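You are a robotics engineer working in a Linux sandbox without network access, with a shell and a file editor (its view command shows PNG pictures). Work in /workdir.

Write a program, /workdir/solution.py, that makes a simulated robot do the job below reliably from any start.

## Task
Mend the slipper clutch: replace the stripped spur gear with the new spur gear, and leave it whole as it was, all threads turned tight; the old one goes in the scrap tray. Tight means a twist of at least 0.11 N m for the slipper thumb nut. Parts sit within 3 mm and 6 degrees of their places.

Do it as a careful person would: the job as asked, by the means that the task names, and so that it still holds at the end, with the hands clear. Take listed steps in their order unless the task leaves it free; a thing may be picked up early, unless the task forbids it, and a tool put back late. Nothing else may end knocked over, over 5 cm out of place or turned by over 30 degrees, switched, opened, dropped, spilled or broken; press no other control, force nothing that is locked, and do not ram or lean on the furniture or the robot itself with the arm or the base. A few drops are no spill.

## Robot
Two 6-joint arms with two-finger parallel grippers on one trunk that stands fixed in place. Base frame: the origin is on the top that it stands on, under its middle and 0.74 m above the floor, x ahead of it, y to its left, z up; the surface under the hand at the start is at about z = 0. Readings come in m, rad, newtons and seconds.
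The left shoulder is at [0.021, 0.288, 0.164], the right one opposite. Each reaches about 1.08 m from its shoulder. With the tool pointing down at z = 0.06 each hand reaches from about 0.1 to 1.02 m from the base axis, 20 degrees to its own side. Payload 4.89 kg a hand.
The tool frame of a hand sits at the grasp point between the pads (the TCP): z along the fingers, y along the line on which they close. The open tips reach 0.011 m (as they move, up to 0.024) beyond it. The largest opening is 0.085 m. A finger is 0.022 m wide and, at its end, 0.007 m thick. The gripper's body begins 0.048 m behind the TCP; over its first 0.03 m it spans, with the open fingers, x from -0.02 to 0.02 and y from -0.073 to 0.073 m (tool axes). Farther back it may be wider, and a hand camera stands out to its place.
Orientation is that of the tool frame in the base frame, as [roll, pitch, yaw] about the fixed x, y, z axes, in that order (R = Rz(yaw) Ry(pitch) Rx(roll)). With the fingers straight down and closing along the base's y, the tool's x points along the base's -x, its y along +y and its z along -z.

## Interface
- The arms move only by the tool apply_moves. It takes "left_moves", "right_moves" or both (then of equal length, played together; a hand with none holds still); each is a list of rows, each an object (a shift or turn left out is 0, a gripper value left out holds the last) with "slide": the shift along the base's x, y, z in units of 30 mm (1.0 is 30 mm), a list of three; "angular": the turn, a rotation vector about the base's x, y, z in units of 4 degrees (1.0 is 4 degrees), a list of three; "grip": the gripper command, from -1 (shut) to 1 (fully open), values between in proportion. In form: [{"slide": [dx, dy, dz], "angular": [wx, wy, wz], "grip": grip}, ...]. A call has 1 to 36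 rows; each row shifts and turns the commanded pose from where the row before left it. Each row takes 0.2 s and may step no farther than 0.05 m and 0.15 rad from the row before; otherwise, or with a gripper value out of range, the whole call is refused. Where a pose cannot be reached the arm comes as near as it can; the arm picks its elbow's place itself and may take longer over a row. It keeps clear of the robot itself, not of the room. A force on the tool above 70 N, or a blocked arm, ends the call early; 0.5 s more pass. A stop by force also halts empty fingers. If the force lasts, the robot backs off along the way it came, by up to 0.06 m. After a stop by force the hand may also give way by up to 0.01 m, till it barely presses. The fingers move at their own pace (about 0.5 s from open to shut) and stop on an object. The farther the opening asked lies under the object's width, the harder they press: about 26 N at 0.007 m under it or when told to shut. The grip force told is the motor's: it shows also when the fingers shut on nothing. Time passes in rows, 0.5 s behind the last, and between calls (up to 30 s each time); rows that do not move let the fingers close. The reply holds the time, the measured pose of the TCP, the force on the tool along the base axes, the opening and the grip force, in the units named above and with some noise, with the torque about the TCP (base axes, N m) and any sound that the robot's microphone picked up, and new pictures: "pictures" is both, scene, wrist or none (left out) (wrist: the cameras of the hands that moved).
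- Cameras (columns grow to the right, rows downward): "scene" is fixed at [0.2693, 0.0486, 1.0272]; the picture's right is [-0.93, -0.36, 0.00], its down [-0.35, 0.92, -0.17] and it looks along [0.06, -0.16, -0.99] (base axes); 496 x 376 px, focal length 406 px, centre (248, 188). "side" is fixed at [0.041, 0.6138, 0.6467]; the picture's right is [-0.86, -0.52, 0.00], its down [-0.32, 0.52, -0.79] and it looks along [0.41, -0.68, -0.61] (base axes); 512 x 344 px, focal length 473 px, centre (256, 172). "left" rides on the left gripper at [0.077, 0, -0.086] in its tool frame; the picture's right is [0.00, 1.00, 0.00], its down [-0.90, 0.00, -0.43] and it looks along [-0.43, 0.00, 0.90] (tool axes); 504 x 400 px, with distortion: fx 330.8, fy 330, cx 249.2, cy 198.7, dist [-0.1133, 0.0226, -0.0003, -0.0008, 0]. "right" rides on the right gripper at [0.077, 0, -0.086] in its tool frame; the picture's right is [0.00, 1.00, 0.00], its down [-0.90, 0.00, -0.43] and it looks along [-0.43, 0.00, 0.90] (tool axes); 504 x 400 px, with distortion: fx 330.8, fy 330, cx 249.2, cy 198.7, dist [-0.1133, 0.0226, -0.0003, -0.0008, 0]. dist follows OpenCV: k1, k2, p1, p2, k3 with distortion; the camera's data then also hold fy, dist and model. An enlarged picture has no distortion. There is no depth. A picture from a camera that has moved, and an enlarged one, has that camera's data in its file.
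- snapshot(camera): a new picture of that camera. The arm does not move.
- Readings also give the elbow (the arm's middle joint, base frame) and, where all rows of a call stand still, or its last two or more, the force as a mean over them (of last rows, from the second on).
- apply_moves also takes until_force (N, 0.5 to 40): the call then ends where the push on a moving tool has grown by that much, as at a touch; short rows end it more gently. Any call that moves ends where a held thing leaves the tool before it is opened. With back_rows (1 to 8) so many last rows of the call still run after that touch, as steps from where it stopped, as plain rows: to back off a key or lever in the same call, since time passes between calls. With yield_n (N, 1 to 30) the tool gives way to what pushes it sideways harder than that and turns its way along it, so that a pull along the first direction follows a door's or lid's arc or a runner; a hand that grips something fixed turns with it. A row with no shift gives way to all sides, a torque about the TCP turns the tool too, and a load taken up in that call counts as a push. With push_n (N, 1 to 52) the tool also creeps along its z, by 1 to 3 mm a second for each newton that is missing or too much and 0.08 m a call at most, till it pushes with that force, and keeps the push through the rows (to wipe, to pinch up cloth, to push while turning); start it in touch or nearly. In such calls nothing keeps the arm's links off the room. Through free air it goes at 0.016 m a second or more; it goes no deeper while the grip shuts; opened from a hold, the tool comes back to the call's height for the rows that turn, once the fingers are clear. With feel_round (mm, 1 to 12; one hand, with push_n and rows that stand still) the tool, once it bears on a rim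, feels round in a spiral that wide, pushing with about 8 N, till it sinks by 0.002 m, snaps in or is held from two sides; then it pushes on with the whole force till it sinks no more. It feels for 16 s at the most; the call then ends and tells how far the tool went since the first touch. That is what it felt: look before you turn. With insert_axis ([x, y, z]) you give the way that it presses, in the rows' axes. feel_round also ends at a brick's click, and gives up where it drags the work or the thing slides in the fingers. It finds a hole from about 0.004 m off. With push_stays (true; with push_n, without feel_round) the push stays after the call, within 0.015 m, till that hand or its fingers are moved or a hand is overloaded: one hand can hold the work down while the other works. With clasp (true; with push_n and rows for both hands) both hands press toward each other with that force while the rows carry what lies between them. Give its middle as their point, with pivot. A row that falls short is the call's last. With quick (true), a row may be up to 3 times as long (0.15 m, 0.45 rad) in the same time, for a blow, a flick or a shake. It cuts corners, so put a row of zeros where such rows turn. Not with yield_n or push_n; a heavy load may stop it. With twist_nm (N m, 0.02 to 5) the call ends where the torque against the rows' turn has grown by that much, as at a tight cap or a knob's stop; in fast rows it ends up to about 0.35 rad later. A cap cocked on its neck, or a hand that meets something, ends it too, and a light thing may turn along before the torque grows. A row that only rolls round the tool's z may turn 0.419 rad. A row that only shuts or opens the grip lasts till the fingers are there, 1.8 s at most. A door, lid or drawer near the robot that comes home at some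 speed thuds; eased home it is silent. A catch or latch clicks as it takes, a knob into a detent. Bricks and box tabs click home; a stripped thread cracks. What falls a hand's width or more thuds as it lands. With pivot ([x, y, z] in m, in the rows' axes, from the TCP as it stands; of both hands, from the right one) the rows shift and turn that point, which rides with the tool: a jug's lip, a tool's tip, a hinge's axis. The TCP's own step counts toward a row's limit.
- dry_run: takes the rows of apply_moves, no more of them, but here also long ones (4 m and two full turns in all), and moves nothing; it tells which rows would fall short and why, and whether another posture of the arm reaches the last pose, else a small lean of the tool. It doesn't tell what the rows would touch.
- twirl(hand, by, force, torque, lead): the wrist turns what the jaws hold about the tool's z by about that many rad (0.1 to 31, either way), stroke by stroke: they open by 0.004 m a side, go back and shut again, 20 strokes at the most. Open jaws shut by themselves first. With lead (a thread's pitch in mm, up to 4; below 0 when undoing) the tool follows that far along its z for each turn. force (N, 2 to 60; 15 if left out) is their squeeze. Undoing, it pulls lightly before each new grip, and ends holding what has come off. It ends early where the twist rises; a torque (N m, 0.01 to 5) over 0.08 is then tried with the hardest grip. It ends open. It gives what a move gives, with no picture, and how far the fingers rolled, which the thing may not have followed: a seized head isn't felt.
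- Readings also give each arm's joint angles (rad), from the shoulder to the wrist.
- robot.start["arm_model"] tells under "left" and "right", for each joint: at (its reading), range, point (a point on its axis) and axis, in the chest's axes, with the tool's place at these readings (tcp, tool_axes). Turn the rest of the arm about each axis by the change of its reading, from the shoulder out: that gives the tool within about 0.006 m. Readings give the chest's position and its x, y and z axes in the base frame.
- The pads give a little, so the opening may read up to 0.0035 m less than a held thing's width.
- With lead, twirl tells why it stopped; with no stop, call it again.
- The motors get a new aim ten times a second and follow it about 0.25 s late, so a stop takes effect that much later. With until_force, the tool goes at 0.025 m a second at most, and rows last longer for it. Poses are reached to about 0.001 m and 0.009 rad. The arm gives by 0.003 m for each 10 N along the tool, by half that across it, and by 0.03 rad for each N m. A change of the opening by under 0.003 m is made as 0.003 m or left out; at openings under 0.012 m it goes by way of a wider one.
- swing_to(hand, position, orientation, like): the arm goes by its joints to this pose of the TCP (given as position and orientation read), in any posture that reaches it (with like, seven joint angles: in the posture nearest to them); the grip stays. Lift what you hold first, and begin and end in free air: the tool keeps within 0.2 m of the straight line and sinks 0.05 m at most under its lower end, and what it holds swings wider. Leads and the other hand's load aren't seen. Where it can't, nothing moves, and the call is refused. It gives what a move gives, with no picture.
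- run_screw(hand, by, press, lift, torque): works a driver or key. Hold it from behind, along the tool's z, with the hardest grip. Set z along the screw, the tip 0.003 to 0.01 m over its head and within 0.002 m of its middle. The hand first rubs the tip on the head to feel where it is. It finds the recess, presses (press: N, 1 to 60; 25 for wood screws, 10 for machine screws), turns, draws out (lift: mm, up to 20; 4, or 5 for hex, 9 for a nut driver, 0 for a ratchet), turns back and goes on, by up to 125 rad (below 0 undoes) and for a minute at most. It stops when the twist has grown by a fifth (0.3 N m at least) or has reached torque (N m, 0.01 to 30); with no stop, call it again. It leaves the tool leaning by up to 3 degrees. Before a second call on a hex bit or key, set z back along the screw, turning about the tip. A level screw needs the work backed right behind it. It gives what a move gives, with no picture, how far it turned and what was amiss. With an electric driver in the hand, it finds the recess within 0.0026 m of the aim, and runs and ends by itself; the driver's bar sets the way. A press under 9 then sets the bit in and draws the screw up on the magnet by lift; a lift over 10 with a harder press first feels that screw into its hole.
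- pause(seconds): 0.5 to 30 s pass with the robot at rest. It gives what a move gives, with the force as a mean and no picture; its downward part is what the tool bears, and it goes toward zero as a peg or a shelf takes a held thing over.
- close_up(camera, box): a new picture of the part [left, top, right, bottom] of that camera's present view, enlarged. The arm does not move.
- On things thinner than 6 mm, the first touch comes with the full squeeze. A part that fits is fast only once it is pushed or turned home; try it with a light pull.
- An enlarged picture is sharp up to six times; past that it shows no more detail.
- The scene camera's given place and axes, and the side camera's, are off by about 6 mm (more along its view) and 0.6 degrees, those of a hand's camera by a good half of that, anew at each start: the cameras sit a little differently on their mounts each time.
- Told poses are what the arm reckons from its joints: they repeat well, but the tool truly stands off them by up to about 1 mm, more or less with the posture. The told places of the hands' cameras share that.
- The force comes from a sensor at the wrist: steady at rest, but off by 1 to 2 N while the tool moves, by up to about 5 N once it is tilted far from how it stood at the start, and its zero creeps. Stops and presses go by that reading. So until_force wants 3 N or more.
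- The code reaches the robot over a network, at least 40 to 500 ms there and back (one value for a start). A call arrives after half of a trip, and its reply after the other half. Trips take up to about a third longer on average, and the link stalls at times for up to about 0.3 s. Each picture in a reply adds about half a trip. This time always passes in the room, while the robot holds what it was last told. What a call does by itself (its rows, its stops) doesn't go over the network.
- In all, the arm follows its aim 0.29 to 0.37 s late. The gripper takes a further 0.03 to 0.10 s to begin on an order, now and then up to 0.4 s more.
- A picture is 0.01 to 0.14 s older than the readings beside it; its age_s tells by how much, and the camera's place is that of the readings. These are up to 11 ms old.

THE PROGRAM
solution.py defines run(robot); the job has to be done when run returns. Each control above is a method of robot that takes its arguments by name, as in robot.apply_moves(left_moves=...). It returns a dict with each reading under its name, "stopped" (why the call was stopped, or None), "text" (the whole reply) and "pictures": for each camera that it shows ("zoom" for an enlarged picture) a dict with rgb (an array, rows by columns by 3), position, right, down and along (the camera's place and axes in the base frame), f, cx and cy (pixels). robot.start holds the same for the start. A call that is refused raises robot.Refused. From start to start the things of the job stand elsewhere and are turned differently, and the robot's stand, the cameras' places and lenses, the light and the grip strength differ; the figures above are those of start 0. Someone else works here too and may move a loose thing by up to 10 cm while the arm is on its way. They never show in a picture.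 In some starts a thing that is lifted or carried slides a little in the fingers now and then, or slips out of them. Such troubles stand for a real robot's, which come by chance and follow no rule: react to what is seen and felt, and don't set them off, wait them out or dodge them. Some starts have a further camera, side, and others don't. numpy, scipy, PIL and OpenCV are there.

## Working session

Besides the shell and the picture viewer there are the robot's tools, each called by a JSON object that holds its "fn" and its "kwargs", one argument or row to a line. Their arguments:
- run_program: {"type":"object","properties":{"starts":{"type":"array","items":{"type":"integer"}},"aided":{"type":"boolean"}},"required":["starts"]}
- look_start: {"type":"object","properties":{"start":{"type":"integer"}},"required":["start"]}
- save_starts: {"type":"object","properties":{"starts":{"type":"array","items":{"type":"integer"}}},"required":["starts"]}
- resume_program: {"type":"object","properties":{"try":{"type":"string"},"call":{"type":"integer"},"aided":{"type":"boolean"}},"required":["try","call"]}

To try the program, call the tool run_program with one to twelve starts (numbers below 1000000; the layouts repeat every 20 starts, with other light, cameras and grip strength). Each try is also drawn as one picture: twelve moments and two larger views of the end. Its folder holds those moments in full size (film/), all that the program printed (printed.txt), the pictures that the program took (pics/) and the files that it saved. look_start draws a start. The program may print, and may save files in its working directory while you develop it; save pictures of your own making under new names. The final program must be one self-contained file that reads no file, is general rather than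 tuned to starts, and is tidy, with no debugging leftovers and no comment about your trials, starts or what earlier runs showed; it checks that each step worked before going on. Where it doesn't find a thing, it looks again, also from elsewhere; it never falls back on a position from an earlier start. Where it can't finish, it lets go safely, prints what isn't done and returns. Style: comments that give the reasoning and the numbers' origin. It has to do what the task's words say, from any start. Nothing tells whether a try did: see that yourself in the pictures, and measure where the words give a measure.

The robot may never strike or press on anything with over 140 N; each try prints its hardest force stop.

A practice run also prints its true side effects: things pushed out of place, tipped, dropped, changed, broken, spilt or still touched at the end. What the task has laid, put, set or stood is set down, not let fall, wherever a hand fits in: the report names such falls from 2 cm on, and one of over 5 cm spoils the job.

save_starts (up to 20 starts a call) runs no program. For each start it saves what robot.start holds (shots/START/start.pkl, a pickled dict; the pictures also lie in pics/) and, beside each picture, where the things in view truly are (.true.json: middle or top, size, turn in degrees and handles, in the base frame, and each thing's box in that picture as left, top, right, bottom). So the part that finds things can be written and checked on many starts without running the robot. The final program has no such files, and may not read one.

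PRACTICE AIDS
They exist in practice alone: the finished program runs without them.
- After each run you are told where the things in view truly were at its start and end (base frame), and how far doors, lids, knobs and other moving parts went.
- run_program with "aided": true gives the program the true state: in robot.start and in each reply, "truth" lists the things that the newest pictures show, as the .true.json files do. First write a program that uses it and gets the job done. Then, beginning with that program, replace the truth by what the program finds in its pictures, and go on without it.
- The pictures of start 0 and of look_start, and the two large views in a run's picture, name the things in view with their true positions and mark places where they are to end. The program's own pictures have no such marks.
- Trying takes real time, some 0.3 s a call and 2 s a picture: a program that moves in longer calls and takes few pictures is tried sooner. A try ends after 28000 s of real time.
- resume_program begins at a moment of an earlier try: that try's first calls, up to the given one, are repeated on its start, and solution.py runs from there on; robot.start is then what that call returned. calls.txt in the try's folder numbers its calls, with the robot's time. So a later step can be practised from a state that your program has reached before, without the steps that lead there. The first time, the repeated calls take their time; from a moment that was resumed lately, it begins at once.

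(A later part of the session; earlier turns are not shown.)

```bash
cd /workdir && cut -c1-200 runs/012_start2/out.txt; echo; grep -n -A45 "twirl" runs/012_start5/out.txt | grep -E "twirl|twist|centre|prove" | sed -n 6,52p | cut -c1-170
```

```text
  find_tray #26 t=34  -> [   0.3 -161.6   25.9] tilt 0 yaw 0 sc 0.86
  identify #29 t=36 new gear -> [ -1.6 130.8  23. ] tilt 9 yaw 17 sc 0.30 | err [-1.3 -4.6  3. ] tilt 0
  identify #30 t=36 new gear -> [  5.3 -32.5  89.3] tilt 96 yaw -13 sc 0.25 | err [   5.6 -167.9   69.3] tilt 0
  identify #31 t=36 new gear -> [ 8.4 44.3 73.1] tilt 73 yaw 161 sc 0.38 | err [  8.7 -91.1  53.1] tilt 0
  identify #32 t=36 new gear -> [ -13.7 -216.     9.9] tilt 62 yaw -47 sc 0.80 | err [ -13.4 -351.4  -10.1] tilt 0
  measure #43 t=60 new gear -> None
  measure #53 t=83 new gear -> [ 9.9 54.3 48.6] tilt 85 yaw 176 sc 0.46 | err [ 10.2 -81.1  28.6] tilt 0
  plan_grasp #54 t=83 thumb nut -> [  0.    0.  138.3] tilt 180 yaw 90 sc 0.00 0.0380
  see #59 t=100 thumb nut -> [  0.1  -0.  119. ] tilt 0 yaw 0 sc 0.70 | err [ 0.4 -0.4  0. ] tilt 0
  see #61 t=104 thumb nut -> [  0.4   0.2 119. ] tilt 0 yaw 0 sc 0.83 | err [ 0.7 -0.2  0. ] tilt 0
   twirl #63 t=172 -16.232 [0.3123, 0.0824, 0.1405] [0.6, -0.5, -0.4] [0.07, 0.06, -0.01] None 
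  centre_on_nut #68 t=176  -> 0.0013
   twirl #69 t=250 -15.708 [0.3118, 0.082, 0.141] [0.0, -0.2, -0.3] [0.04, -0.01, 0.0] None 
  centre_on_nut #75 t=255  -> 0.0034
   twirl #76 t=286 -6.283 [0.3117, 0.0825, 0.1465] [0.1, 0.0, -0.3] [0.0, -0.01, -0.02] it has come off its thread and is still held 
  set_down #86 t=309 [ 68.3 108.4  35.3] tilt 180 yaw 90 sc 0.00 -> [ 70.3 108.6  14.3] tilt 0 yaw 151 sc 0.00
  see #87 t=309 thumb nut -> [ 70.1 107.9  16. ] tilt 0 yaw 0 sc 0.72 | err [ 0.4 -0.5  0. ] tilt 0
  plan_grasp #88 t=309 spring -> [  0.    0.  123.3] tilt 180 yaw 90 sc 0.00 0.0280
  see #94 t=317 spring -> [ -0.8   0.  105. ] tilt 0 yaw 0 sc 0.80 | err [ 0.5 -0.3  0. ] tilt 0
  see #96 t=320 spring -> [ -0.5   0.1 105. ] tilt 0 yaw 0 sc 0.79 | err [ 0.8 -0.3  0. ] tilt 0
  set_down #110 t=344 [-39.2 110.7  33.5] tilt 180 yaw 90 sc 0.00 -> [-39.6 111.1  16. ] tilt 0 yaw 0 sc 0.00
  see #111 t=344 spring -> [-39.3 111.2  16. ] tilt 0 yaw 0 sc 0.84 | err [-0.  -0.2  0. ] tilt 0
  plan_grasp #112 t=344 plate -> [  0.    0.  113.5] tilt 180 yaw 90 sc 0.00 0.0460
  see #118 t=352 plate -> [-0.2  0.2 93.5] tilt 0 yaw 0 sc 0.69 | err [ 0.1 -0.2 -0.5] tilt 0
  see #120 t=355 plate -> [-0.1  0.3 93.5] tilt 0 yaw 0 sc 0.64 | err [ 0.2 -0.1 -0.5] tilt 0
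taking off the plate: the place for the plate is not bare
  set_down #139 t=385 [-66.8 -96.1  33.7] tilt 180 yaw 90 sc 0.00 -> [-66.  -96.1  13.8] tilt 0 yaw 0 sc 0.00
  see #140 t=385 plate -> [-66.3 -96.2  13.5] tilt 0 yaw 0 sc 0.77 | err [ 0.  -0.6 -0.5] tilt 0
  plan_grasp #141 t=385 stripped gear -> [  0.    0.  102.4] tilt 180 yaw 90 sc 0.00 0.0650
  see #147 t=393 stripped gear -> [-0.3  0.1 85. ] tilt 0 yaw 18 sc 0.61 | err [-0.1 -0.2  0. ] tilt 0
  see #149 t=397 stripped gear -> [ 0.   0.3 85. ] tilt 0 yaw 18 sc 0.58 | err [ 0.3 -0.1  0. ] tilt 0
  set_down #166 t=431 [  -2.2 -159.6   31.9] tilt 180 yaw 180 sc 0.00 -> [  -1.8 -159.7   16.4] tilt 0 yaw 107 sc 0.00
  scrapped #169 t=434  -> True
fitting the new gear: the fingers cannot get at the new gear
  identify #174 t=440 new gear -> [ -0.1 134.3  19.4] tilt 1 yaw -14 sc 0.83 | err [-0.8 -2.1 -0.6] tilt 0
  measure #185 t=452 new gear -> [  1.  135.6  19.6] tilt 0 yaw -14 sc 0.64 | err [ 0.3 -0.8 -0.4] tilt 0
  plan_grasp #186 t=452 new gear -> [  1.  135.6  36. ] tilt 180 yaw 67 sc 0.00 0.0650
  see #191 t=464 new gear -> [  1.3 135.4  19.6] tilt 0 yaw -14 sc 0.75 | err [ 0.6 -1.  -0.4] tilt 0
  see #193 t=467 new gear -> [  1.4 135.5  19.6] tilt 0 yaw -14 sc 0.74 | err [ 0.7 -0.9 -0.4] tilt 0
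  see #202 t=486 hub -> [-0.1  0.1 79. ] tilt 0 yaw 0 sc 0.74
  see #204 t=487 new gear -> [ -0.7  -0.1 133.3] tilt 0 yaw 18 sc 0.70 | err [ 0.4 -0.4 -0.7] tilt 0
   apply_moves #211 t=504  [0.3125, 0.0815, 0.1009] [0.3, 0.4, 1.0] [-0.03, 0.01, 0.0] stopped in row 3 (left hand): it sank and bears again, or is held from 
  see #215 t=508 new gear -> [-0.3 -0.2 85. ] tilt 0 yaw 18 sc 0.64 | err [-0.2 -0.4  0. ] tilt 0
  plan_grasp #216 t=508 plate -> [-66.1 -96.3  33.5] tilt 180 yaw 90 sc 0.00 0.0460
  see #221 t=517 plate -> [-65.9 -96.2  13.5] tilt 0 yaw 0 sc 0.76 | err [ 0.3 -0.5 -0.5] tilt 0
  see #223 t=520 plate -> [-65.9 -96.2  13.5] tilt 0 yaw 0 sc 0.73 | err [ 0.3 -0.5 -0.5] tilt 0
  see #234 t=540 new gear -> [-0.4  0.  85. ] tilt 0 yaw 18 sc 0.64 | err [-0.3 -0.2  0. ] tilt 0
  see #236 t=542 plate -> [ -0.1  -0.6 127.6] tilt 0 yaw -0 sc 0.69 | err [ 0.7 -1.9 -1.4] tilt 0
   apply_moves #243 t=557  [0.3125, 0.0823, 0.1141] [-0.2, 0.5, 1.6] [-0.04, -0.06, 0.01] stopped in row 3 (left hand): it sank and bears again, or is held from 
  see #247 t=561 plate -> [ 0.7  0.2 93.5] tilt 0 yaw 0 sc 0.73 | err [ 0.5 -1.1 -0.5] tilt 0
  plan_grasp #248 t=561 spring -> [-38.8 111.   34.3] tilt 180 yaw 90 sc 0.00 0.0280
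  see #253 t=570 spring -> [-38.7 110.9  16. ] tilt 0 yaw 0 sc 0.83 | err [ 0.  -0.4  0. ] tilt 0
  see #255 t=574 spring -> [-38.2 111.6  16. ] tilt 0 yaw 0 sc 0.76 | err [0.5 0.4 0. ] tilt 0
  see #266 t=593 plate -> [ 0.4  0.2 93.5] tilt 0 yaw 0 sc 0.73 | err [ 0.1 -1.  -0.5] tilt 0
  see #268 t=594 spring -> [ -0.4   0.2 134.6] tilt 0 yaw 0 sc 0.66 | err [ 0.7  0.2 -0.4] tilt 1
  see #277 t=609 spring -> [  0.6  -1.  105. ] tilt 0 yaw 0 sc 0.77 | err [0.7 0.  0. ] tilt 0
  plan_grasp #278 t=609 thumb nut -> [ 70.3 107.5  35.3] tilt 180 yaw 90 sc 0.00 0.0380
  see #283 t=618 thumb nut -> [ 71.2 107.8  16. ] tilt 0 yaw 0 sc 0.72 | err [ 0.3 -0.2  0. ] tilt 0
  see #285 t=622 thumb nut -> [ 71.1 107.5  16. ] tilt 0 yaw 0 sc 0.85 | err [ 0.2 -0.5  0. ] tilt 0
  see #296 t=641 plate -> [-0.   0.1 93.5] tilt 0 yaw 0 sc 0.65 | err [ 0.1 -0.9 -0.5] tilt 0
  see #298 t=643 thumb nut -> [ -0.4  -0.6 135. ] tilt 2 yaw -0 sc 0.67 | err [ 0.7 -0.5  0. ] tilt 2
   twirl #304 t=714 17.453 [0.3119, 0.0827, 0.1397] [-0.4, 0.3, -0.1] [-0.05, -0.07, -0.02] None 
  centre_on_nut #307 t=716  -> 0.0021
   twirl #308 t=776 15.708 [0.3116, 0.0824, 0.1386] [-0.3, 0.2, -0.1] [-0.01, -0.09, -0.02] None 
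  centre_on_nut #315 t=782  -> 0.0002
   twirl #316 t=817 4.922 [0.3112, 0.0823, 0.1381] [-0.7, 0.1, -0.3] [-0.01, -0.12, -0.01] the twist at the wrist rose to the torque asked for 
  centre_on_nut #319 t=820  -> -0.0008
  centre_on_nut #323 t=824  -> -0.0008
  twist #327 t=828  -> -0.0275
  twist #333 t=835  -> 0.0425
  twist #338 t=840  -> 0.0550
  twist #343 t=846  -> 0.1025
  twist #348 t=851  -> 0.1175
  twist #353 t=857  -> 0.1075
  twist #358 t=862  -> 0.1300
  twist #363 t=867  -> 0.1200
  twist #368 t=873  -> 0.1175
  twist #373 t=878  -> 0.1425
  twist #378 t=884  -> 0.1250
  twist #383 t=890  -> 0.1425
  twist #388 t=895  -> 0.1175
  prove_tight #389 t=897  -> False
   twirl #390 t=909 0.0 [0.3105, 0.0821, 0.1363] [0.3, -0.3, 0.2] [0.05, 0.01, -0.03] the twist at the wrist rose to the torque asked for 
  centre_on_nut #395 t=913  -> -0.0005
  centre_on_nut #403 t=922  -> -0.0007
  twist #407 t=926  -> 0.0100
  twist #413 t=932  -> 0.0475
  twist #418 t=938  -> 0.1525
  twist #423 t=943  -> 0.1325
  twist #428 t=949  -> 0.1300
  twist #433 t=954  -> 0.1100
  twist #438 t=960  -> 0.0200
  twist #443 t=965  -> 0.0950
  twist #448 t=970  -> 0.1575
  twist #453 t=976  -> 0.1275
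  twist #458 t=981  -> 0.1175
  twist #463 t=987  -> 0.0200
  twist #468 t=992  -> 0.0775
  prove_tight #469 t=993  -> False
   twirl #470 t=1012 0.0 [0.311, 0.0824, 0.1378] [0.2, -0.1, 0.1] [0.04, 0.0, -0.04] the twist at the wrist rose to the torque asked for 
  centre_on_nut #477 t=1019  -> -0.0009
  centre_on_nut #485 t=1028  -> -0.0003
  twist #489 t=1033  -> 0.0075
  twist #495 t=1040  -> -0.0350
  twist #500 t=1045  -> 0.1200
  twist #505 t=1050  -> 0.1300
  twist #510 t=1056  -> 0.1350
  twist #515 t=1061  -> 0.1000
  twist #520 t=1067  -> 0.0250
  twist #525 t=1072  -> 0.0775
  twist #530 t=1078  -> 0.1425
  twist #535 t=1083  -> 0.1475
  twist #540 t=1088  -> 0.1300
  twist #545 t=1094  -> 0.0725
  twist #550 t=1099  -> -0.0200
  prove_tight #551 t=1100  -> False
   twirl #552 t=1119 0.0 [0.3113, 0.0826, 0.1383] [0.2, 0.1, -0.4] [-0.03, 0.01, 0.0] the twist at the wrist rose to the torque asked for 
  centre_on_nut #559 t=1126  -> -0.0010
  centre_on_nut #566 t=1134  -> -0.0005
  twist #570 t=1139  -> -0.0050
  twist #576 t=1146  -> 0.0475
  twist #581 t=1151  -> 0.0175
  twist #586 t=1156  -> 0.1700
  prove_tight #587 t=1157  -> True
  see #589 t=1159 thumb nut -> [ -0.6   0.1 119. ] tilt 0 yaw 0 sc 0.83 | err [ 0.5 -0.8  0. ] tilt 0
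  find_tray #593 t=1164  -> [   0.8 -162.3   26.2] tilt 0 yaw 0 sc 0.87
  scrapped #594 t=1164  -> True
The clutch is mended.
END t=1167 calls=595 cpu=48

53:   twirl #285 t=703 17.628 [0.1614, 0.0828, 0.1386] [-0.8, 0.7, -0.3] [-0.11, -0.12, 0.0] None 
54-  centre_on_nut #290 t=708  -> 0.0022
55:   twirl #291 t=768 15.708 [0.1613, 0.0829, 0.1386] [-0.7, 0.2, -0.4] [-0.03, -0.09, -0.01] None 
56-  centre_on_nut #298 t=776  -> 0.0002
57:   twirl #299 t=810 4.608 [0.1612, 0.0838, 0.137] [-0.8, 0.3, -0.3] [-0.03, -0.12, 0.01] the twist at the wrist rose to the torque asked for 
58-  centre_on_nut #302 t=814  -> -0.0004
59-  centre_on_nut #310 t=823  -> 0.0004
60-  twist #314 t=828  -> -0.0050
61-  twist #320 t=836  -> 0.0425
62-  twist #325 t=842  -> 0.0625
63-  twist #330 t=848  -> 0.0525
64-  twist #335 t=854  -> 0.0950
65-  twist #340 t=860  -> 0.0725
66-  twist #345 t=867  -> 0.0450
67-  twist #350 t=873  -> -0.0350
68-  twist #355 t=879  -> 0.0875
69-  twist #360 t=886  -> 0.0900
70-  twist #365 t=892  -> 0.0125
71-  twist #370 t=898  -> -0.0300
72-  twist #375 t=904  -> 0.0425
73-  prove_tight #376 t=906  -> False
74:   twirl #377 t=925 0.0 [0.1612, 0.0838, 0.138] [-0.7, 0.4, -0.1] [-0.05, -0.11, 0.0] the twist at the wrist rose to the torque asked for 
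75-  centre_on_nut #384 t=933  -> -0.0002
76-  centre_on_nut #392 t=944  -> 0.0000
77-  twist #396 t=949  -> 0.0075
78-  twist #402 t=957  -> 0.0900
79-  twist #407 t=963  -> 0.0700
80-  twist #412 t=969  -> 0.0050
81-  twist #417 t=975  -> -0.0050
82-  twist #422 t=982  -> 0.0875
83-  twist #427 t=988  -> 0.0525
84-  twist #432 t=994  -> 0.0050
85-  twist #437 t=1000  -> 0.0075
86-  twist #442 t=1007  -> 0.0700
87-  twist #447 t=1013  -> 0.0225
88-  twist #452 t=1019  -> -0.0275
89-  twist #457 t=1026  -> 0.0425
90-  prove_tight #458 t=1027  -> False
91:   twirl #459 t=1047 0.0 [0.16, 0.0836, 0.1378] [-0.4, 0.3, -0.8] [-0.05, -0.05, 0.01] the twist at the wrist rose to the torque asked for 
92-  centre_on_nut #462 t=1051  -> -0.0004
93-  centre_on_nut #470 t=1061  -> 0.0001
94-  twist #474 t=1066  -> 0.0050
95-  twist #480 t=1074  -> 0.1000
96-  twist #485 t=1080  -> 0.0875
97-  twist #490 t=1087  -> 0.0650
98-  twist #495 t=1093  -> -0.0125
99-  twist #500 t=1099  -> 0.0750
```

```bash
cd /workdir && sed -n 314,336p runs/012_start2/calls.txt | cut -c1-200; cat > solution.py <<'E'
import numpy as np
def run(robot):
    def show(tag,o):
        T={t['name']:t for t in o.get('truth',[]) if 'centre' in t}
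        print(tag,'t',o['t'],'yaw %.1f'%np.degrees(o['left_orientation'][2]),'F',o['left_contact_force'],'T',o['left_ft_torque'][2],'open',o['left_opening'],'gf',o['left_gripper_force'],[(k[-4:],T[k]['yaw']) for k in('slipper thumb nut','clamped gearbox','repair board') if k in T],(o['stopped'] or '')[:30])
    show('start',robot.apply_moves(left_moves=[{}],pictures='wrist'))
    show('grip',robot.apply_moves(left_moves=[{'grip':-1}],pictures='wrist'))
    for i in range(14):
        show('turn',robot.apply_moves(left_moves=[{'angular':[0,0,-1.25]}],pictures='wrist'))
        if i%4==3:
            for k in range(2): show('  wait',robot.pause(seconds=2))
E
```

```text
314 781.5 s apply_moves
315 782.4 s apply_moves
316 817.1 s twirl
317 818.8 s apply_moves
318 818.9 s close_up
319 820.1 s apply_moves
320 821.6 s apply_moves
321 822.6 s apply_moves
322 822.7 s close_up
323 823.9 s apply_moves
324 825.0 s pause
325 826.1 s pause
326 827.2 s pause
327 828.3 s pause
328 829.5 s apply_moves
329 830.5 s apply_moves
330 831.5 s pause
331 832.6 s pause
332 833.8 s pause
333 834.9 s pause
334 835.9 s apply_moves
335 837.0 s pause
336 838.1 s pause
```

{"fn": "resume_program", "kwargs": {
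  "try": "012_start2",
  "call": 327,
  "aided": true
}}

```text
start 2: the program ran to its end; ended at 862 s after 22 calls; force stops 0; side effects: spur nut is still touched; picture: runs/013_start2/film.png
truly, at the start (base frame, m): new spur gear middle [0.312, 0.217, 0.02], turned -90.0 degrees; slipper plate middle [0.312, 0.082, 0.093], turned -90.0 degrees; slipper thumb nut middle [0.312, 0.082, 0.119], turned -90.0 degrees; stripped spur gear middle [0.312, 0.082, 0.085], turned -90.0 degrees; scrap tray top [0.312, -0.078, 0.013], turned -90.0 degrees; leaflet middle [0.559, 0.176, 0.133], turned -85.0 degrees; scrap tray middle [0.312, -0.078, 0.018], turned -90.0 degrees; clamped gearbox middle [0.304, 0.078, 0.065], turned -90.0 degrees; repair board middle [0.312, 0.082, 0.012], turned -90.0 degrees
truly, at the end (base frame, m): new spur gear middle [0.312, 0.082, 0.085], turned -57.0 degrees; slipper plate middle [0.312, 0.082, 0.093], turned -93.0 degrees; slipper spring middle [0.312, 0.081, 0.105], turned -116.0 degrees; slipper thumb nut middle [0.312, 0.082, 0.119], turned 8.0 degrees; stripped spur gear middle [0.31, -0.079, 0.016], turned -1.0 degrees; scrap tray top [0.312, -0.078, 0.013], turned -90.0 degrees; clamped gearbox middle [0.304, 0.078, 0.065], turned -93.0 degrees; repair board middle [0.313, 0.082, 0.012], turned -90.0 degrees; scrap tray middle [0.312, -0.078, 0.018], turned -90.0 degrees; leaflet middle [0.559, 0.176, 0.133], turned -85.0 degrees
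0.3] T -0.02 open 0.0233 gf 41.0 [(' nut', 47.0), ('rbox', -91.0), ('oard', -90.0)] 
turn t 831.5 yaw 85.3 F [-1.1, 0.1, -0.1] T 0.2 open 0.0233 gf 41.0 [(' nut', 42.0), ('rbox', -91.0), ('oard', -90.0)] 
turn t 832.6 yaw 80.3 F [0.2, -0.5, -0.1] T 0.24 open 0.0233 gf 40.7 [(' nut', 38.0), ('rbox', -92.0), ('oard', -90.0)] 
turn t 833.6 yaw 75.3 F [-0.7, 0.3, 0.0] T 0.26 open 0.0233 gf 40.3 [(' nut', 33.0), ('rbox', -92.0), ('oard', -90.0)] 
turn t 834.6 yaw 70.4 F [-3.0, -1.7, -0.1] T 0.3 open 0.0233 gf 41.0 [(' nut', 28.0), ('rbox', -92.0), ('oard', -90.0)] 
  wait t 837.3 yaw 70.0 F [-2.7, -1.1, -0.5] T 0.05 open 0.0233 gf 40.7 [(' nut', 27.0), ('rbox', -92.0), ('oard', -90.0)] 
  wait t 840.1 yaw 69.9 F [-3.2, -0.5, 0.5] T 0.04 open 0.0233 gf 40.8 [(' nut', 27.0), ('rbox', -92.0), ('oard', -90.0)] 
turn t 841.0 yaw 65.4 F [-1.2, -0.4, -0.4] T 0.33 open 0.0233 gf 40.6 [(' nut', 23.0), ('rbox', -92.0), ('oard', -90.0)] 
turn t 842.0 yaw 60.8 F [-2.7, 2.5, 0.2] T 0.4 open 0.0233 gf 40.8 [(' nut', 19.0), ('rbox', -92.0), ('oard', -90.0)] 
turn t 843.1 yaw 55.6 F [-1.5, 0.9, 0.6] T 0.4 open 0.0235 gf 40.9 [(' nut', 14.0), ('rbox', -92.0), ('oard', -90.0)] 
turn t 844.1 yaw 50.7 F [-1.6, 0.4, 0.0] T 0.4 open 0.0235 gf 40.2 [(' nut', 11.0), ('rbox', -92.0), ('oard', -90.0)] 
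  wait t 846.8 yaw 50.2 F [-1.4, 0.6, 0.3] T 0.09 open 0.0235 gf 41.2 [(' nut', 10.0), ('rbox', -92.0), ('oard', -90.0)] 
  wait t 849.4 yaw 50.2 F [-1.0, 0.4, 0.2] T 0.06 open 0.0235 gf 40.4 [(' nut', 10.0), ('rbox', -92.0), ('oard', -90.0)] 
turn t 850.5 yaw 45.5 F [-2.1, 3.1, 0.3] T 0.37 open 0.0235 gf 40.8 [(' nut', 10.0), ('rbox', -92.0), ('oard', -90.0)] 
turn t 851.5 yaw 40.1 F [-2.5, 2.6, 0.1] T 0.29 open 0.024 gf 40.7 [(' nut', 9.0), ('rbox', -92.0), ('oard', -90.0)] 
turn t 852.6 yaw 35.2 F [-3.1, 2.2, -0.1] T 0.25 open 0.024 gf 41.0 [(' nut', 9.0), ('rbox', -92.0), ('oard', -90.0)] 
turn t 854.5 yaw 30.1 F [-2.2, 4.2, -1.1] T 0.08 open 0.0235 gf 40.7 [(' nut', 9.0), ('rbox', -92.0), ('oard', -90.0)] 
  wait t 857.2 yaw 30.0 F [-1.8, 3.6, -2.3] T -0.01 open 0.0235 gf 40.9 [(' nut', 9.0), ('rbox', -92.0), ('oard', -90.0)] 
  wait t 859.8 yaw 29.9 F [-1.6, 4.0, -2.2] T -0.02 open 0.0235 gf 40.1 [(' nut', 9.0), ('rbox', -92.0), ('oard', -90.0)] 
turn t 860.7 yaw 25.3 F [-2.4, 3.5, -2.2] T 0.22 open 0.0233 gf 41.4 [(' nut', 8.0), ('rbox', -92.0), ('oard', -90.0)] 
turn t 861.8 yaw 20.5 F [-0.8, 0.2, -2.3] T 0.31 open 0.0233 gf 41.0 [(' nut', 8.0), ('rbox', -93.0), ('oard', -90.0)]
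```

```bash
cd /workdir && cat dev/build.sh && wc -l dev/main.py dev/harness.py && sed -n 1,420p dev/main.py
```

```text
#!/bin/bash
# build.sh final | build.sh dev [patch files...]
cd /workdir
if [ "$1" = final ]; then cp dev/main.py solution.py; else shift; cat dev/main.py dev/harness.py "$@" > solution.py; fi
python3 -m py_compile solution.py && wc -l solution.py
 1239 dev/main.py
   51 dev/harness.py
 1290 total
"""Mends the slipper clutch: the stripped spur gear is swapped for the new one.

The left hand does the job, guided by its own camera. It unscrews the thumb nut, lays
nut, spring and plate on the board, sets the stripped gear down in the scrap tray, and
puts the new gear, plate, spring and nut on the shaft. Each thing is found by matching
its outline to the edges in an enlarged picture, and is looked at again just before it
is gripped and just after it is let go. A step that fails is begun again from a new look.

Lengths are in metres and angles in radians. The sizes and colours of the things are
measured in pictures of the hand camera; those of the hand come from its description.
"""
from dataclasses import dataclass, replace
from itertools import islice, product

import cv2
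import numpy as np
from scipy.optimize import least_squares
from scipy.spatial.transform import Rotation as Rot

MM = 1e-3
DEG = np.pi / 180
UP = np.array([0.0, 0.0, 1.0])
FLIP = Rot.from_rotvec([0, np.pi, 0])


class Setback(Exception):
    """A step did not work out; it can be begun again."""


# ------------------------------------------------------------------------- geometry

def wrap(angle, middle=0.0, period=2 * np.pi):
    return (angle - middle + period / 2) % period - period / 2 + middle


def about_z(angle):
    return Rot.from_rotvec(angle * UP)


def turn_between(a, b):
    """The shortest turn that takes the unit vector a to the unit vector b."""
    normal = np.cross(a, b)
    sine = np.linalg.norm(normal)
    return Rot.from_rotvec(normal / max(sine, 1e-9) * np.arctan2(sine, a @ b))


def pointing_down(yaw, lean=0.0):
    """A tool orientation. At yaw 0 the fingers close along y and the camera is on the
    robot's side; the lean is about the closing line, and above 0 it lifts the camera."""
    return about_z(yaw) * Rot.from_rotvec([0, lean, 0]) * FLIP


@dataclass(frozen=True, eq=False)
class Pose:
    """A place and an orientation; for a thing that was seen, also how well it matched."""
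    p: np.ndarray
    R: Rot = Rot.identity()
    score: float = 0.0

    @property
    def axis(self):
        return self.R.apply(UP)

    @property
    def yaw(self):
        x = self.R.apply([1, 0, 0])
        return np.arctan2(x[1], x[0])

    def world(self, points):
        return self.R.apply(points) + self.p

    def local(self, points):
        return self.R.inv().apply(points - self.p)

    def carrying(self, inner):
        return Pose(self.world(inner.p), self.R * inner.R)

    def relative(self, outer):
        return Pose(self.local(outer.p), self.R.inv() * outer.R)

    def shifted(self, shift):
        return replace(self, p=self.p + shift)


def at_height(point, z):
    return np.array([point[0], point[1], z])


def apart(a, b):
    """The distance between two points as seen from above."""
    return np.hypot(a[0] - b[0], a[1] - b[1])


def ring(radius, z, count, middle=(0, 0)):
    """Rows of (point, direction) round a level circle."""
    a = np.arange(count) * 2 * np.pi / count
    return np.column_stack([middle[0] + radius * np.cos(a), middle[1] + radius * np.sin(a),
                            np.full(count, z), -np.sin(a), np.cos(a), np.zeros(count)])


# ----------------------------------------------------------------------- the things

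@dataclass(frozen=True, eq=False)
class Part:
    """A round part, about its middle, with z along its axis."""
    name: str
    width: float
    height: float
    drums: tuple    # (radius, low, high) of the cylinders that it shows, less their chamfers
    bore: tuple     # (radius, z) of the rim of its bore
    tint: tuple     # see tints()
    seat: float     # the height of its middle when it is home on the shaft
    bite: float     # how far past its middle the finger tips go
    holes: int = 0  # a gear's teeth make no clean outline, so it is matched by its holes

    def outline(self, eye):
        """Rows of (point, direction) along the edges that can be seen from eye."""
        face = np.copysign(self.bore[1], eye[2])
        lines = [ring(self.bore[0], face, 20)] if self.bore[0] else []
        if self.holes:
            middles = ring(HOLE_CIRCLE, 0, self.holes)
            return np.vstack(lines + [ring(HOLE_RADIUS, face, 10, m) for m in middles])
        off_axis, bearing = np.hypot(eye[0], eye[1]), np.arctan2(eye[1], eye[0])
        for radius, low, high in self.drums:
            lines += [ring(radius, low, 44), ring(radius, high, 44)]
            if off_axis > radius:
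                count = int((high - low) * off_axis / np.linalg.norm(eye) / (1.2 * MM))
                flanks = bearing + np.array([1, -1]) * np.arccos(radius / off_axis)
                lines += [[radius * np.cos(a), radius * np.sin(a), z, 0, 0, 1]
                          for a, z in product(flanks, np.linspace(low, high, count + 2)[1:-1])]
        return self.visible(np.vstack(lines), eye)

    def skin(self, eye):
        """Points on the faces and flanks that can be seen from eye."""
        radius, low, high = self.drums[0]
        middle = (radius + self.bore[0]) / 2
        rings = [ring(middle, low, 16), ring(middle, high, 16), ring(radius, (low + high) / 2, 32)]
        return self.visible(np.vstack(rings), eye)[:, :3]

    def visible(self, lines, eye):
        """Drops the points whose line of sight goes more than 0.2 mm deep through a drum."""
        p, sight = lines[:, :3], eye - lines[:, :3]
        nearest = -(p * sight)[:, :2].sum(1) / (sight * sight)[:, :2].sum(1)
        hidden = np.zeros(len(p), bool)
        for radius, low, high in self.drums:
            faces = np.array([[low + 0.2 * MM], [high - 0.2 * MM]])
            enter, leave = np.sort((faces - p[:, 2]) / sight[:, 2], axis=0).clip(0)
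            closest = p + nearest.clip(enter, leave)[:, None] * sight
            hidden |= (leave > enter) & (np.hypot(*closest.T[:2]) < radius - 0.2 * MM)
        return lines[~hidden]

    def half_height(self, axis):
        """How far it extends above and below its middle with its axis so."""
        return abs(axis[2]) * self.height / 2 + np.hypot(axis[0], axis[1]) * self.width / 2


@dataclass(frozen=True, eq=False)
class Slab:
    """A rectangular thing, about the middle of its top, with y along its long side."""
    name: str
    rims: tuple     # half sizes of the rectangles that its top shows, the outer one first
    tint: tuple
    top: float      # the height of its top where it belongs

    @property
    def width(self):
        return 2 * self.rims[0][1]

    def outline(self, eye):
        along = np.linspace(-0.8, 0.8, 16)  # the corners are rounded and left out
        return np.array([line for (x, y), side, t in product(self.rims, (1, -1), along)
                         for line in ([side * x, t * y, 0, 0, 1, 0], [t * x, side * y, 0, 1, 0, 0])])


BOARD = Slab("board", ((0.100, 0.220),), tint=(0.20, 0.36), top=0.009)
BASE = Slab("gearbox", ((0.042, 0.066),), tint=(-0.35, -0.17), top=0.017)
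TRAY = Slab("scrap tray", ((0.038, 0.046), (0.035, 0.043)), tint=(1.36, -0.05), top=0.027)
TRAY_DEPTH = 0.015

# The finger tips end 1 to 2 mm above a part's underside, so that they stay off what it lies on.
HUB = Part("hub", 0.032, 0.004, ((0.016, 0.0019, 0.002),), (0, 0),
           tint=(0.03, 0.06), seat=0.079, bite=0.0)
OLD_GEAR = Part("stripped gear", 0.051, 0.008, ((0.024, -0.004, 0.004),), (0.0028, 0.004),
                tint=(0.32, 0.36), seat=0.085, bite=0.003, holes=10)
NEW_GEAR = replace(OLD_GEAR, name="new gear", tint=(0.04, 0.10), bite=0.004)
PLATE = Part("plate", 0.032, 0.009, ((0.01596, -0.0042, 0.004),), (0.0028, 0.0046),
             tint=(1.77, 0.04), seat=0.0935, bite=0.003)
SPRING = Part("spring", 0.014, 0.014, ((0.00625, -0.0054, 0.0057),), (0.0045, 0.005),
              tint=(0.07, 0.13), seat=0.105, bite=0.0055)
NUT = Part("thumb nut", 0.024, 0.014, ((0.012, -0.0026, 0.0064), (0.007, -0.007, -0.003)),
           (0.0028, 0.007), tint=(0.36, 1.08), seat=0.119, bite=0.0045)
HOLE_CIRCLE, HOLE_RADIUS = 19.5 * MM, 2.08 * MM
HOLE_PITCH = 36 * DEG       # holes and teeth repeat at this angle

SHAFT_TIP = 0.122
PITCH_MM = 0.8              # of the shaft's M5 thread
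THREAD = 6 * PITCH_MM * MM  # the nut comes off after six turns
# The gearbox as blocks (x, y, half x, half y, top) about the shaft, with the pinion toward -y:
# foot, vise, housing and pinion. The vise's knob is allowed for on either side.
GEARBOX = ((0, -0.004, 0.042, 0.066, 0.017), (0, 0.015, 0.042, 0.028, 0.042),
           (0, 0.017, 0.058, 0.011, 0.042), (0, -0.005, 0.027, 0.052, 0.073),
           (0, -0.032, 0.009, 0.009, 0.091))
# The leaflet stands behind the board and leans away from it by 27 degrees.
LEAFLET_FOOT, LEAFLET_SLOPE, LEAFLET_TOP = 0.108, 2.0, 0.27

TIGHT = 0.17                # N m: the 0.11 asked for, and three times the sensor's noise on top


# --------------------------------------------------------------------------- seeing

GOOD_MATCH = 0.42           # an outline scores 0.5 to 0.8 on its thing and under 0.3 elsewhere
PART_MATCH = 0.25           # for an outline that is partly hidden, at a place that is known


class View:
    """A picture and its camera; mount is the camera's true shift and turn from its told pose."""

    def __init__(self, picture, mount=np.zeros(6)):
        self.picture = picture
        told = np.column_stack([picture["right"], picture["down"], picture["along"]])
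        self.origin = picture["position"] + told @ mount[:3]
        self.axes = told @ Rot.from_rotvec(mount[3:]).as_matrix()
        self.focal = np.array([picture["f"], picture.get("fy", picture["f"])])
        self.centre = np.array([picture["cx"], picture["cy"]])
        self.dist = np.array(picture.get("dist", np.zeros(5)), float)
        self.fields = {}

    def project(self, points):
        local = (points - self.origin) @ self.axes
        xy = local[..., :2] / np.maximum(local[..., 2:], MM)
        if self.dist.any():
            k1, k2, _, _, k3 = self.dist
            r2 = np.minimum((xy ** 2).sum(-1, keepdims=True), 1.5)  # the lens model ends there
            xy = xy * (1 + r2 * (k1 + r2 * (k2 + r2 * k3)))
        return xy * self.focal + self.centre

    def scale(self, point):
        """Pixels for each metre at that point."""
        return self.focal[0] / max((point - self.origin) @ self.axes[:, 2], MM)

    def sample(self, image, points, border=cv2.BORDER_CONSTANT):
        pixels = self.project(points).astype(np.float32)
        pixels = pixels.reshape(-1, *pixels.shape[-2:])
        return cv2.remap(image, pixels, None, cv2.INTER_LINEAR, borderMode=border)

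    def edges(self, blur):
        """The edges as (cos, sin) of twice their normal's angle, blurred by so many pixels.

        They are taken from log colours and scaled to the strongest one nearby, so a faint
        edge counts as much as a bright one, down to three times the picture's grain.
        """
        if not self.fields:
            image = cv2.GaussianBlur(np.log(self.picture["rgb"].astype(np.float32) + 20), (0, 0), 1.2)
            image = 1.5 * image - image.mean(2, keepdims=True)  # hue counts more than shading
            gx, gy = cv2.Sobel(image, -1, 1, 0), cv2.Sobel(image, -1, 0, 1)
            field = np.dstack([(gx * gx - gy * gy).sum(2), (2 * gx * gy).sum(2)])
            power = np.linalg.norm(field, axis=2) + 1e-9
            self.fields[0] = field / (cv2.dilate(power, np.ones((5, 5))) + 9 * np.median(power))[..., None]
        blur = max(round(blur), 1)
        if blur not in self.fields:
            gain = float(np.hypot(1, blur / 1.1))  # keeps a lone edge at its height
            self.fields[blur] = cv2.GaussianBlur(self.fields[0], (0, 0), blur) * gain
        return self.fields[blur]


def tints(rgb):
    """Log red/green and log green/blue, which hardly change with the light's strength."""
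    log = np.log(rgb.astype(np.float32) + 8)
    return log[..., :2] - log[..., 1:]


def coloured_like(thing, rgb):
    """A camera's cast shifts a tint by up to 0.1, and strong tints vary more besides."""
    return np.linalg.norm(tints(rgb) - thing.tint, axis=-1) < 0.17 + 0.12 * np.linalg.norm(thing.tint)


def colour_fits(part, view, pose):
    """A quarter of the skin is enough, since glare can bleach a whole face."""
    skin = pose.world(part.skin(pose.local(view.origin)))
    return coloured_like(part, view.sample(view.picture["rgb"], skin)).mean() > 0.25


def match(thing, views, pose, steps, blur):
    """How well the outline lies on edges after each step (shift, tilt and spin) from pose."""
    turns = Rot.from_rotvec(steps[:, 3:] * [1, 1, 0]) * Rot.from_rotvec(steps[:, 5:] * UP)
    frames = (pose.R * turns).as_matrix().transpose(0, 2, 1)
    scores = []
    for view in views:
        lines = thing.outline(pose.local(view.origin))
        points = lines[:, :3] @ frames + (pose.p + steps[:, :3])[:, None]
        way = view.project(points + 0.1 * MM * lines[:, 3:] @ frames) - view.project(points)
        u, v = way[..., 0], way[..., 1]
        field = view.sample(view.edges(blur * view.scale(pose.p)), points)
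        along = (field[..., 0] * (v * v - u * u) - field[..., 1] * 2 * u * v) / (u * u + v * v + 1e-9)
        scores.append(along.clip(-0.3, 1.2).mean(1))
    return np.mean(scores, axis=0)


def fit(thing, views, pose, reach, rise=0.0, tilt=0.0, spin=0.0):
    """The best match within reach (level), rise (along the first line of sight), tilt and spin.

    Steps are scattered over the whole range on blurred edges; the best few are then
    closed in on, by the cross-entropy method, while the blur shrinks.
    """
    rng = np.random.default_rng(0)
    sight = views[0].origin - pose.p
    mixing = np.eye(6)
    mixing[2, :3] = sight / sight[2]
    cell = max(1.2 * MM, 3 / views[0].scale(pose.p))
    lever = cell / (thing.width / 2)
    depth = lever * sight[2] if len(views) == 1 else 2 * cell  # one view tells depth by size alone
    grain = np.array([cell, cell, depth, 3 * lever, 3 * lever, lever])
    span = np.array([reach, reach, rise, tilt, tilt, spin])

    def best(steps, blur, count):
        return steps[np.argsort(-match(thing, views, pose, steps @ mixing, blur))[:count]]

    count = int(np.clip(2 * np.prod(np.maximum(2 * span / grain, 1)), 200, 6000))
    found = []
    for mean in best(rng.uniform(-span, span, (count, 6)), 0.6 * cell, 3):
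        spread = np.diag(np.minimum(span, grain) ** 2)
        for blur in np.geomspace(cell / 2, cell / 8, 10):
            elite = best(rng.multivariate_normal(mean, spread, 100).clip(-span, span), blur, 12)
            spread = 0.25 * spread + 0.75 * (elite - mean).T @ (elite - mean) / len(elite)
            mean = elite.mean(0)
        step = mean @ mixing
        there = Pose(pose.p + step[:3], pose.R * Rot.from_rotvec(step[3:] * [1, 1, 0]) * about_z(step[5]))
        found.append(replace(there, score=match(thing, views, there, np.zeros((1, 6)), cell / 8)[0]))
    return max(found, key=lambda candidate: candidate.score)


def fit_part(part, views, pose, reach, rise=0.0, tilt=0.0):
    return fit(part, views, pose, reach, rise, tilt, HOLE_PITCH * 0.55 if part.holes else 0.0)


def attitudes(part):
    """Orientations such that any way the part can lie is within 25 degrees of one of them."""
    lies = [(0, 0)] + [(45, turn) for turn in range(0, 360, 60)] + [(90, turn) for turn in range(0, 180, 45)]
    upright = [Rot.from_euler("yz", lie, degrees=True) for lie in lies]
    return upright + [R * FLIP for R in upright if part is NUT]


class Plan:
    """A picture redrawn as a map, from straight above, of the level through middle."""

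    def __init__(self, view, middle, half, cell, last_row=np.inf):
        ticks = np.arange(-half, half, cell)
        self.cell = cell
        self.points = middle + np.stack(np.meshgrid(ticks, ticks, [0.0], indexing="ij"), -1)[:, :, 0]
        rgb = view.picture["rgb"]
        self.rgb = view.sample(cv2.GaussianBlur(rgb, (0, 0), 0.8), self.points, cv2.BORDER_REPLICATE)
        pixels = view.project(self.points)
        self.seen = ((pixels > 1) & (pixels < [rgb.shape[1] - 2, min(rgb.shape[0] - 2, last_row)])).all(-1)

    def mask(self, thing):
        return coloured_like(thing, self.rgb) & self.seen

    def near(self, point, radius):
        return np.linalg.norm(self.points - point, axis=-1) < radius

    def mean(self, image, size):
        return cv2.blur(image.astype(np.float32), (int(size / self.cell) | 1,) * 2)

    def gearbox(self):
        """The middle of the blue that has wood all round it, unlike the blue on arms and leaflet."""
        blue = (tints(self.rgb)[..., 0] < -0.17) & self.seen
        wood = self.mean(self.mask(BOARD), 0.22)
        merit = np.minimum(self.mean(blue, 0.13), 0.1) * (wood > 0.3) * wood
        if merit.max() < 0.01:
            return None
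        peak = self.points.reshape(-1, 3)[merit.argmax()]
        return self.rectangle(blue & self.near(peak, 0.11), 0.06)

    def rectangle(self, mask, gap):
        """The pose of the rectangle round the largest patch of mask, with gaps up to gap closed."""
        patch = cv2.morphologyEx(mask.astype(np.uint8), cv2.MORPH_OPEN, np.ones((2, 2)))
        joined = cv2.dilate(patch, np.ones((int(gap / self.cell),) * 2))
        count, labels = cv2.connectedComponents(joined)
        if count < 2:
            return None
        inside = (labels == np.bincount(labels[patch > 0]).argmax()) & (patch > 0)
        middle, (across, along), degrees = cv2.minAreaRect(self.points[inside][:, :2].astype(np.float32) / MM)
        yaw = degrees * DEG + (np.pi / 2 if across > along else 0)
        return Pose(np.append(np.array(middle) * MM, self.points[0, 0, 2]), about_z(wrap(yaw, 0, np.pi)))

    def blobs(self, part, allowed, count):
        """The likeliest places: patches of the part's colour that differ from most of their surround."""
        light = np.log(self.rgb.astype(np.float32).mean(2) + 8)
        texture = np.abs(light - self.mean(light, 8 * MM))  # all that tells steel from the grey table
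        inner = self.mean(np.dstack([tints(self.rgb), light / 2, 5 * texture]), 0.7 * part.width)
        ways = np.round(ring((part.width + 6 * MM) / self.cell, 0, 8)[:, :2]).astype(int)
        contrast = [np.linalg.norm(inner - np.roll(inner, way, (0, 1)), axis=-1) for way in ways]
        merit = np.sort(contrast, axis=0)[1] * self.mean(self.mask(part), 0.7 * part.width) * allowed
        for _ in range(count):
            if merit.max() < 0.03:
                return
            peak = self.points.reshape(-1, 3)[merit.argmax()]
            merit[self.near(peak, 0.6 * part.width + 6 * MM)] = 0
            yield peak


def solve_mount(sightings, top):
    """The camera's mount and the place of one point of known height, from its pixels in several views.

    Returns also the worst miss. The weights are the fit's precision and the mount's stated play.
    """
    def misses(x):
        point = np.append(x[6:], top[2])
        views = [(View(picture, x[:6]), pixel) for picture, pixel in sightings]
        off = [(view.project(point) - pixel) / view.scale(point) / (0.15 * MM) for view, pixel in views]
        return np.concatenate(off + [x[:3] / (5 * MM), x[3:6] / (0.4 * DEG)])

    answer = least_squares(misses, np.append(np.zeros(6), top[:2]), x_scale=MM, loss="soft_l1")
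    return answer.x[:6], np.append(answer.x[6:], top[2]), np.abs(answer.fun[:-6]).max() * 0.15 * MM


# --------------------------------------------------------------------------- moving

CARRY = 0.175               # TCP height at which the fingers and their load clear the nut by 1 cm
ABOVE_ALL = 0.38            # TCP height at which the hand clears the leaflet too
```

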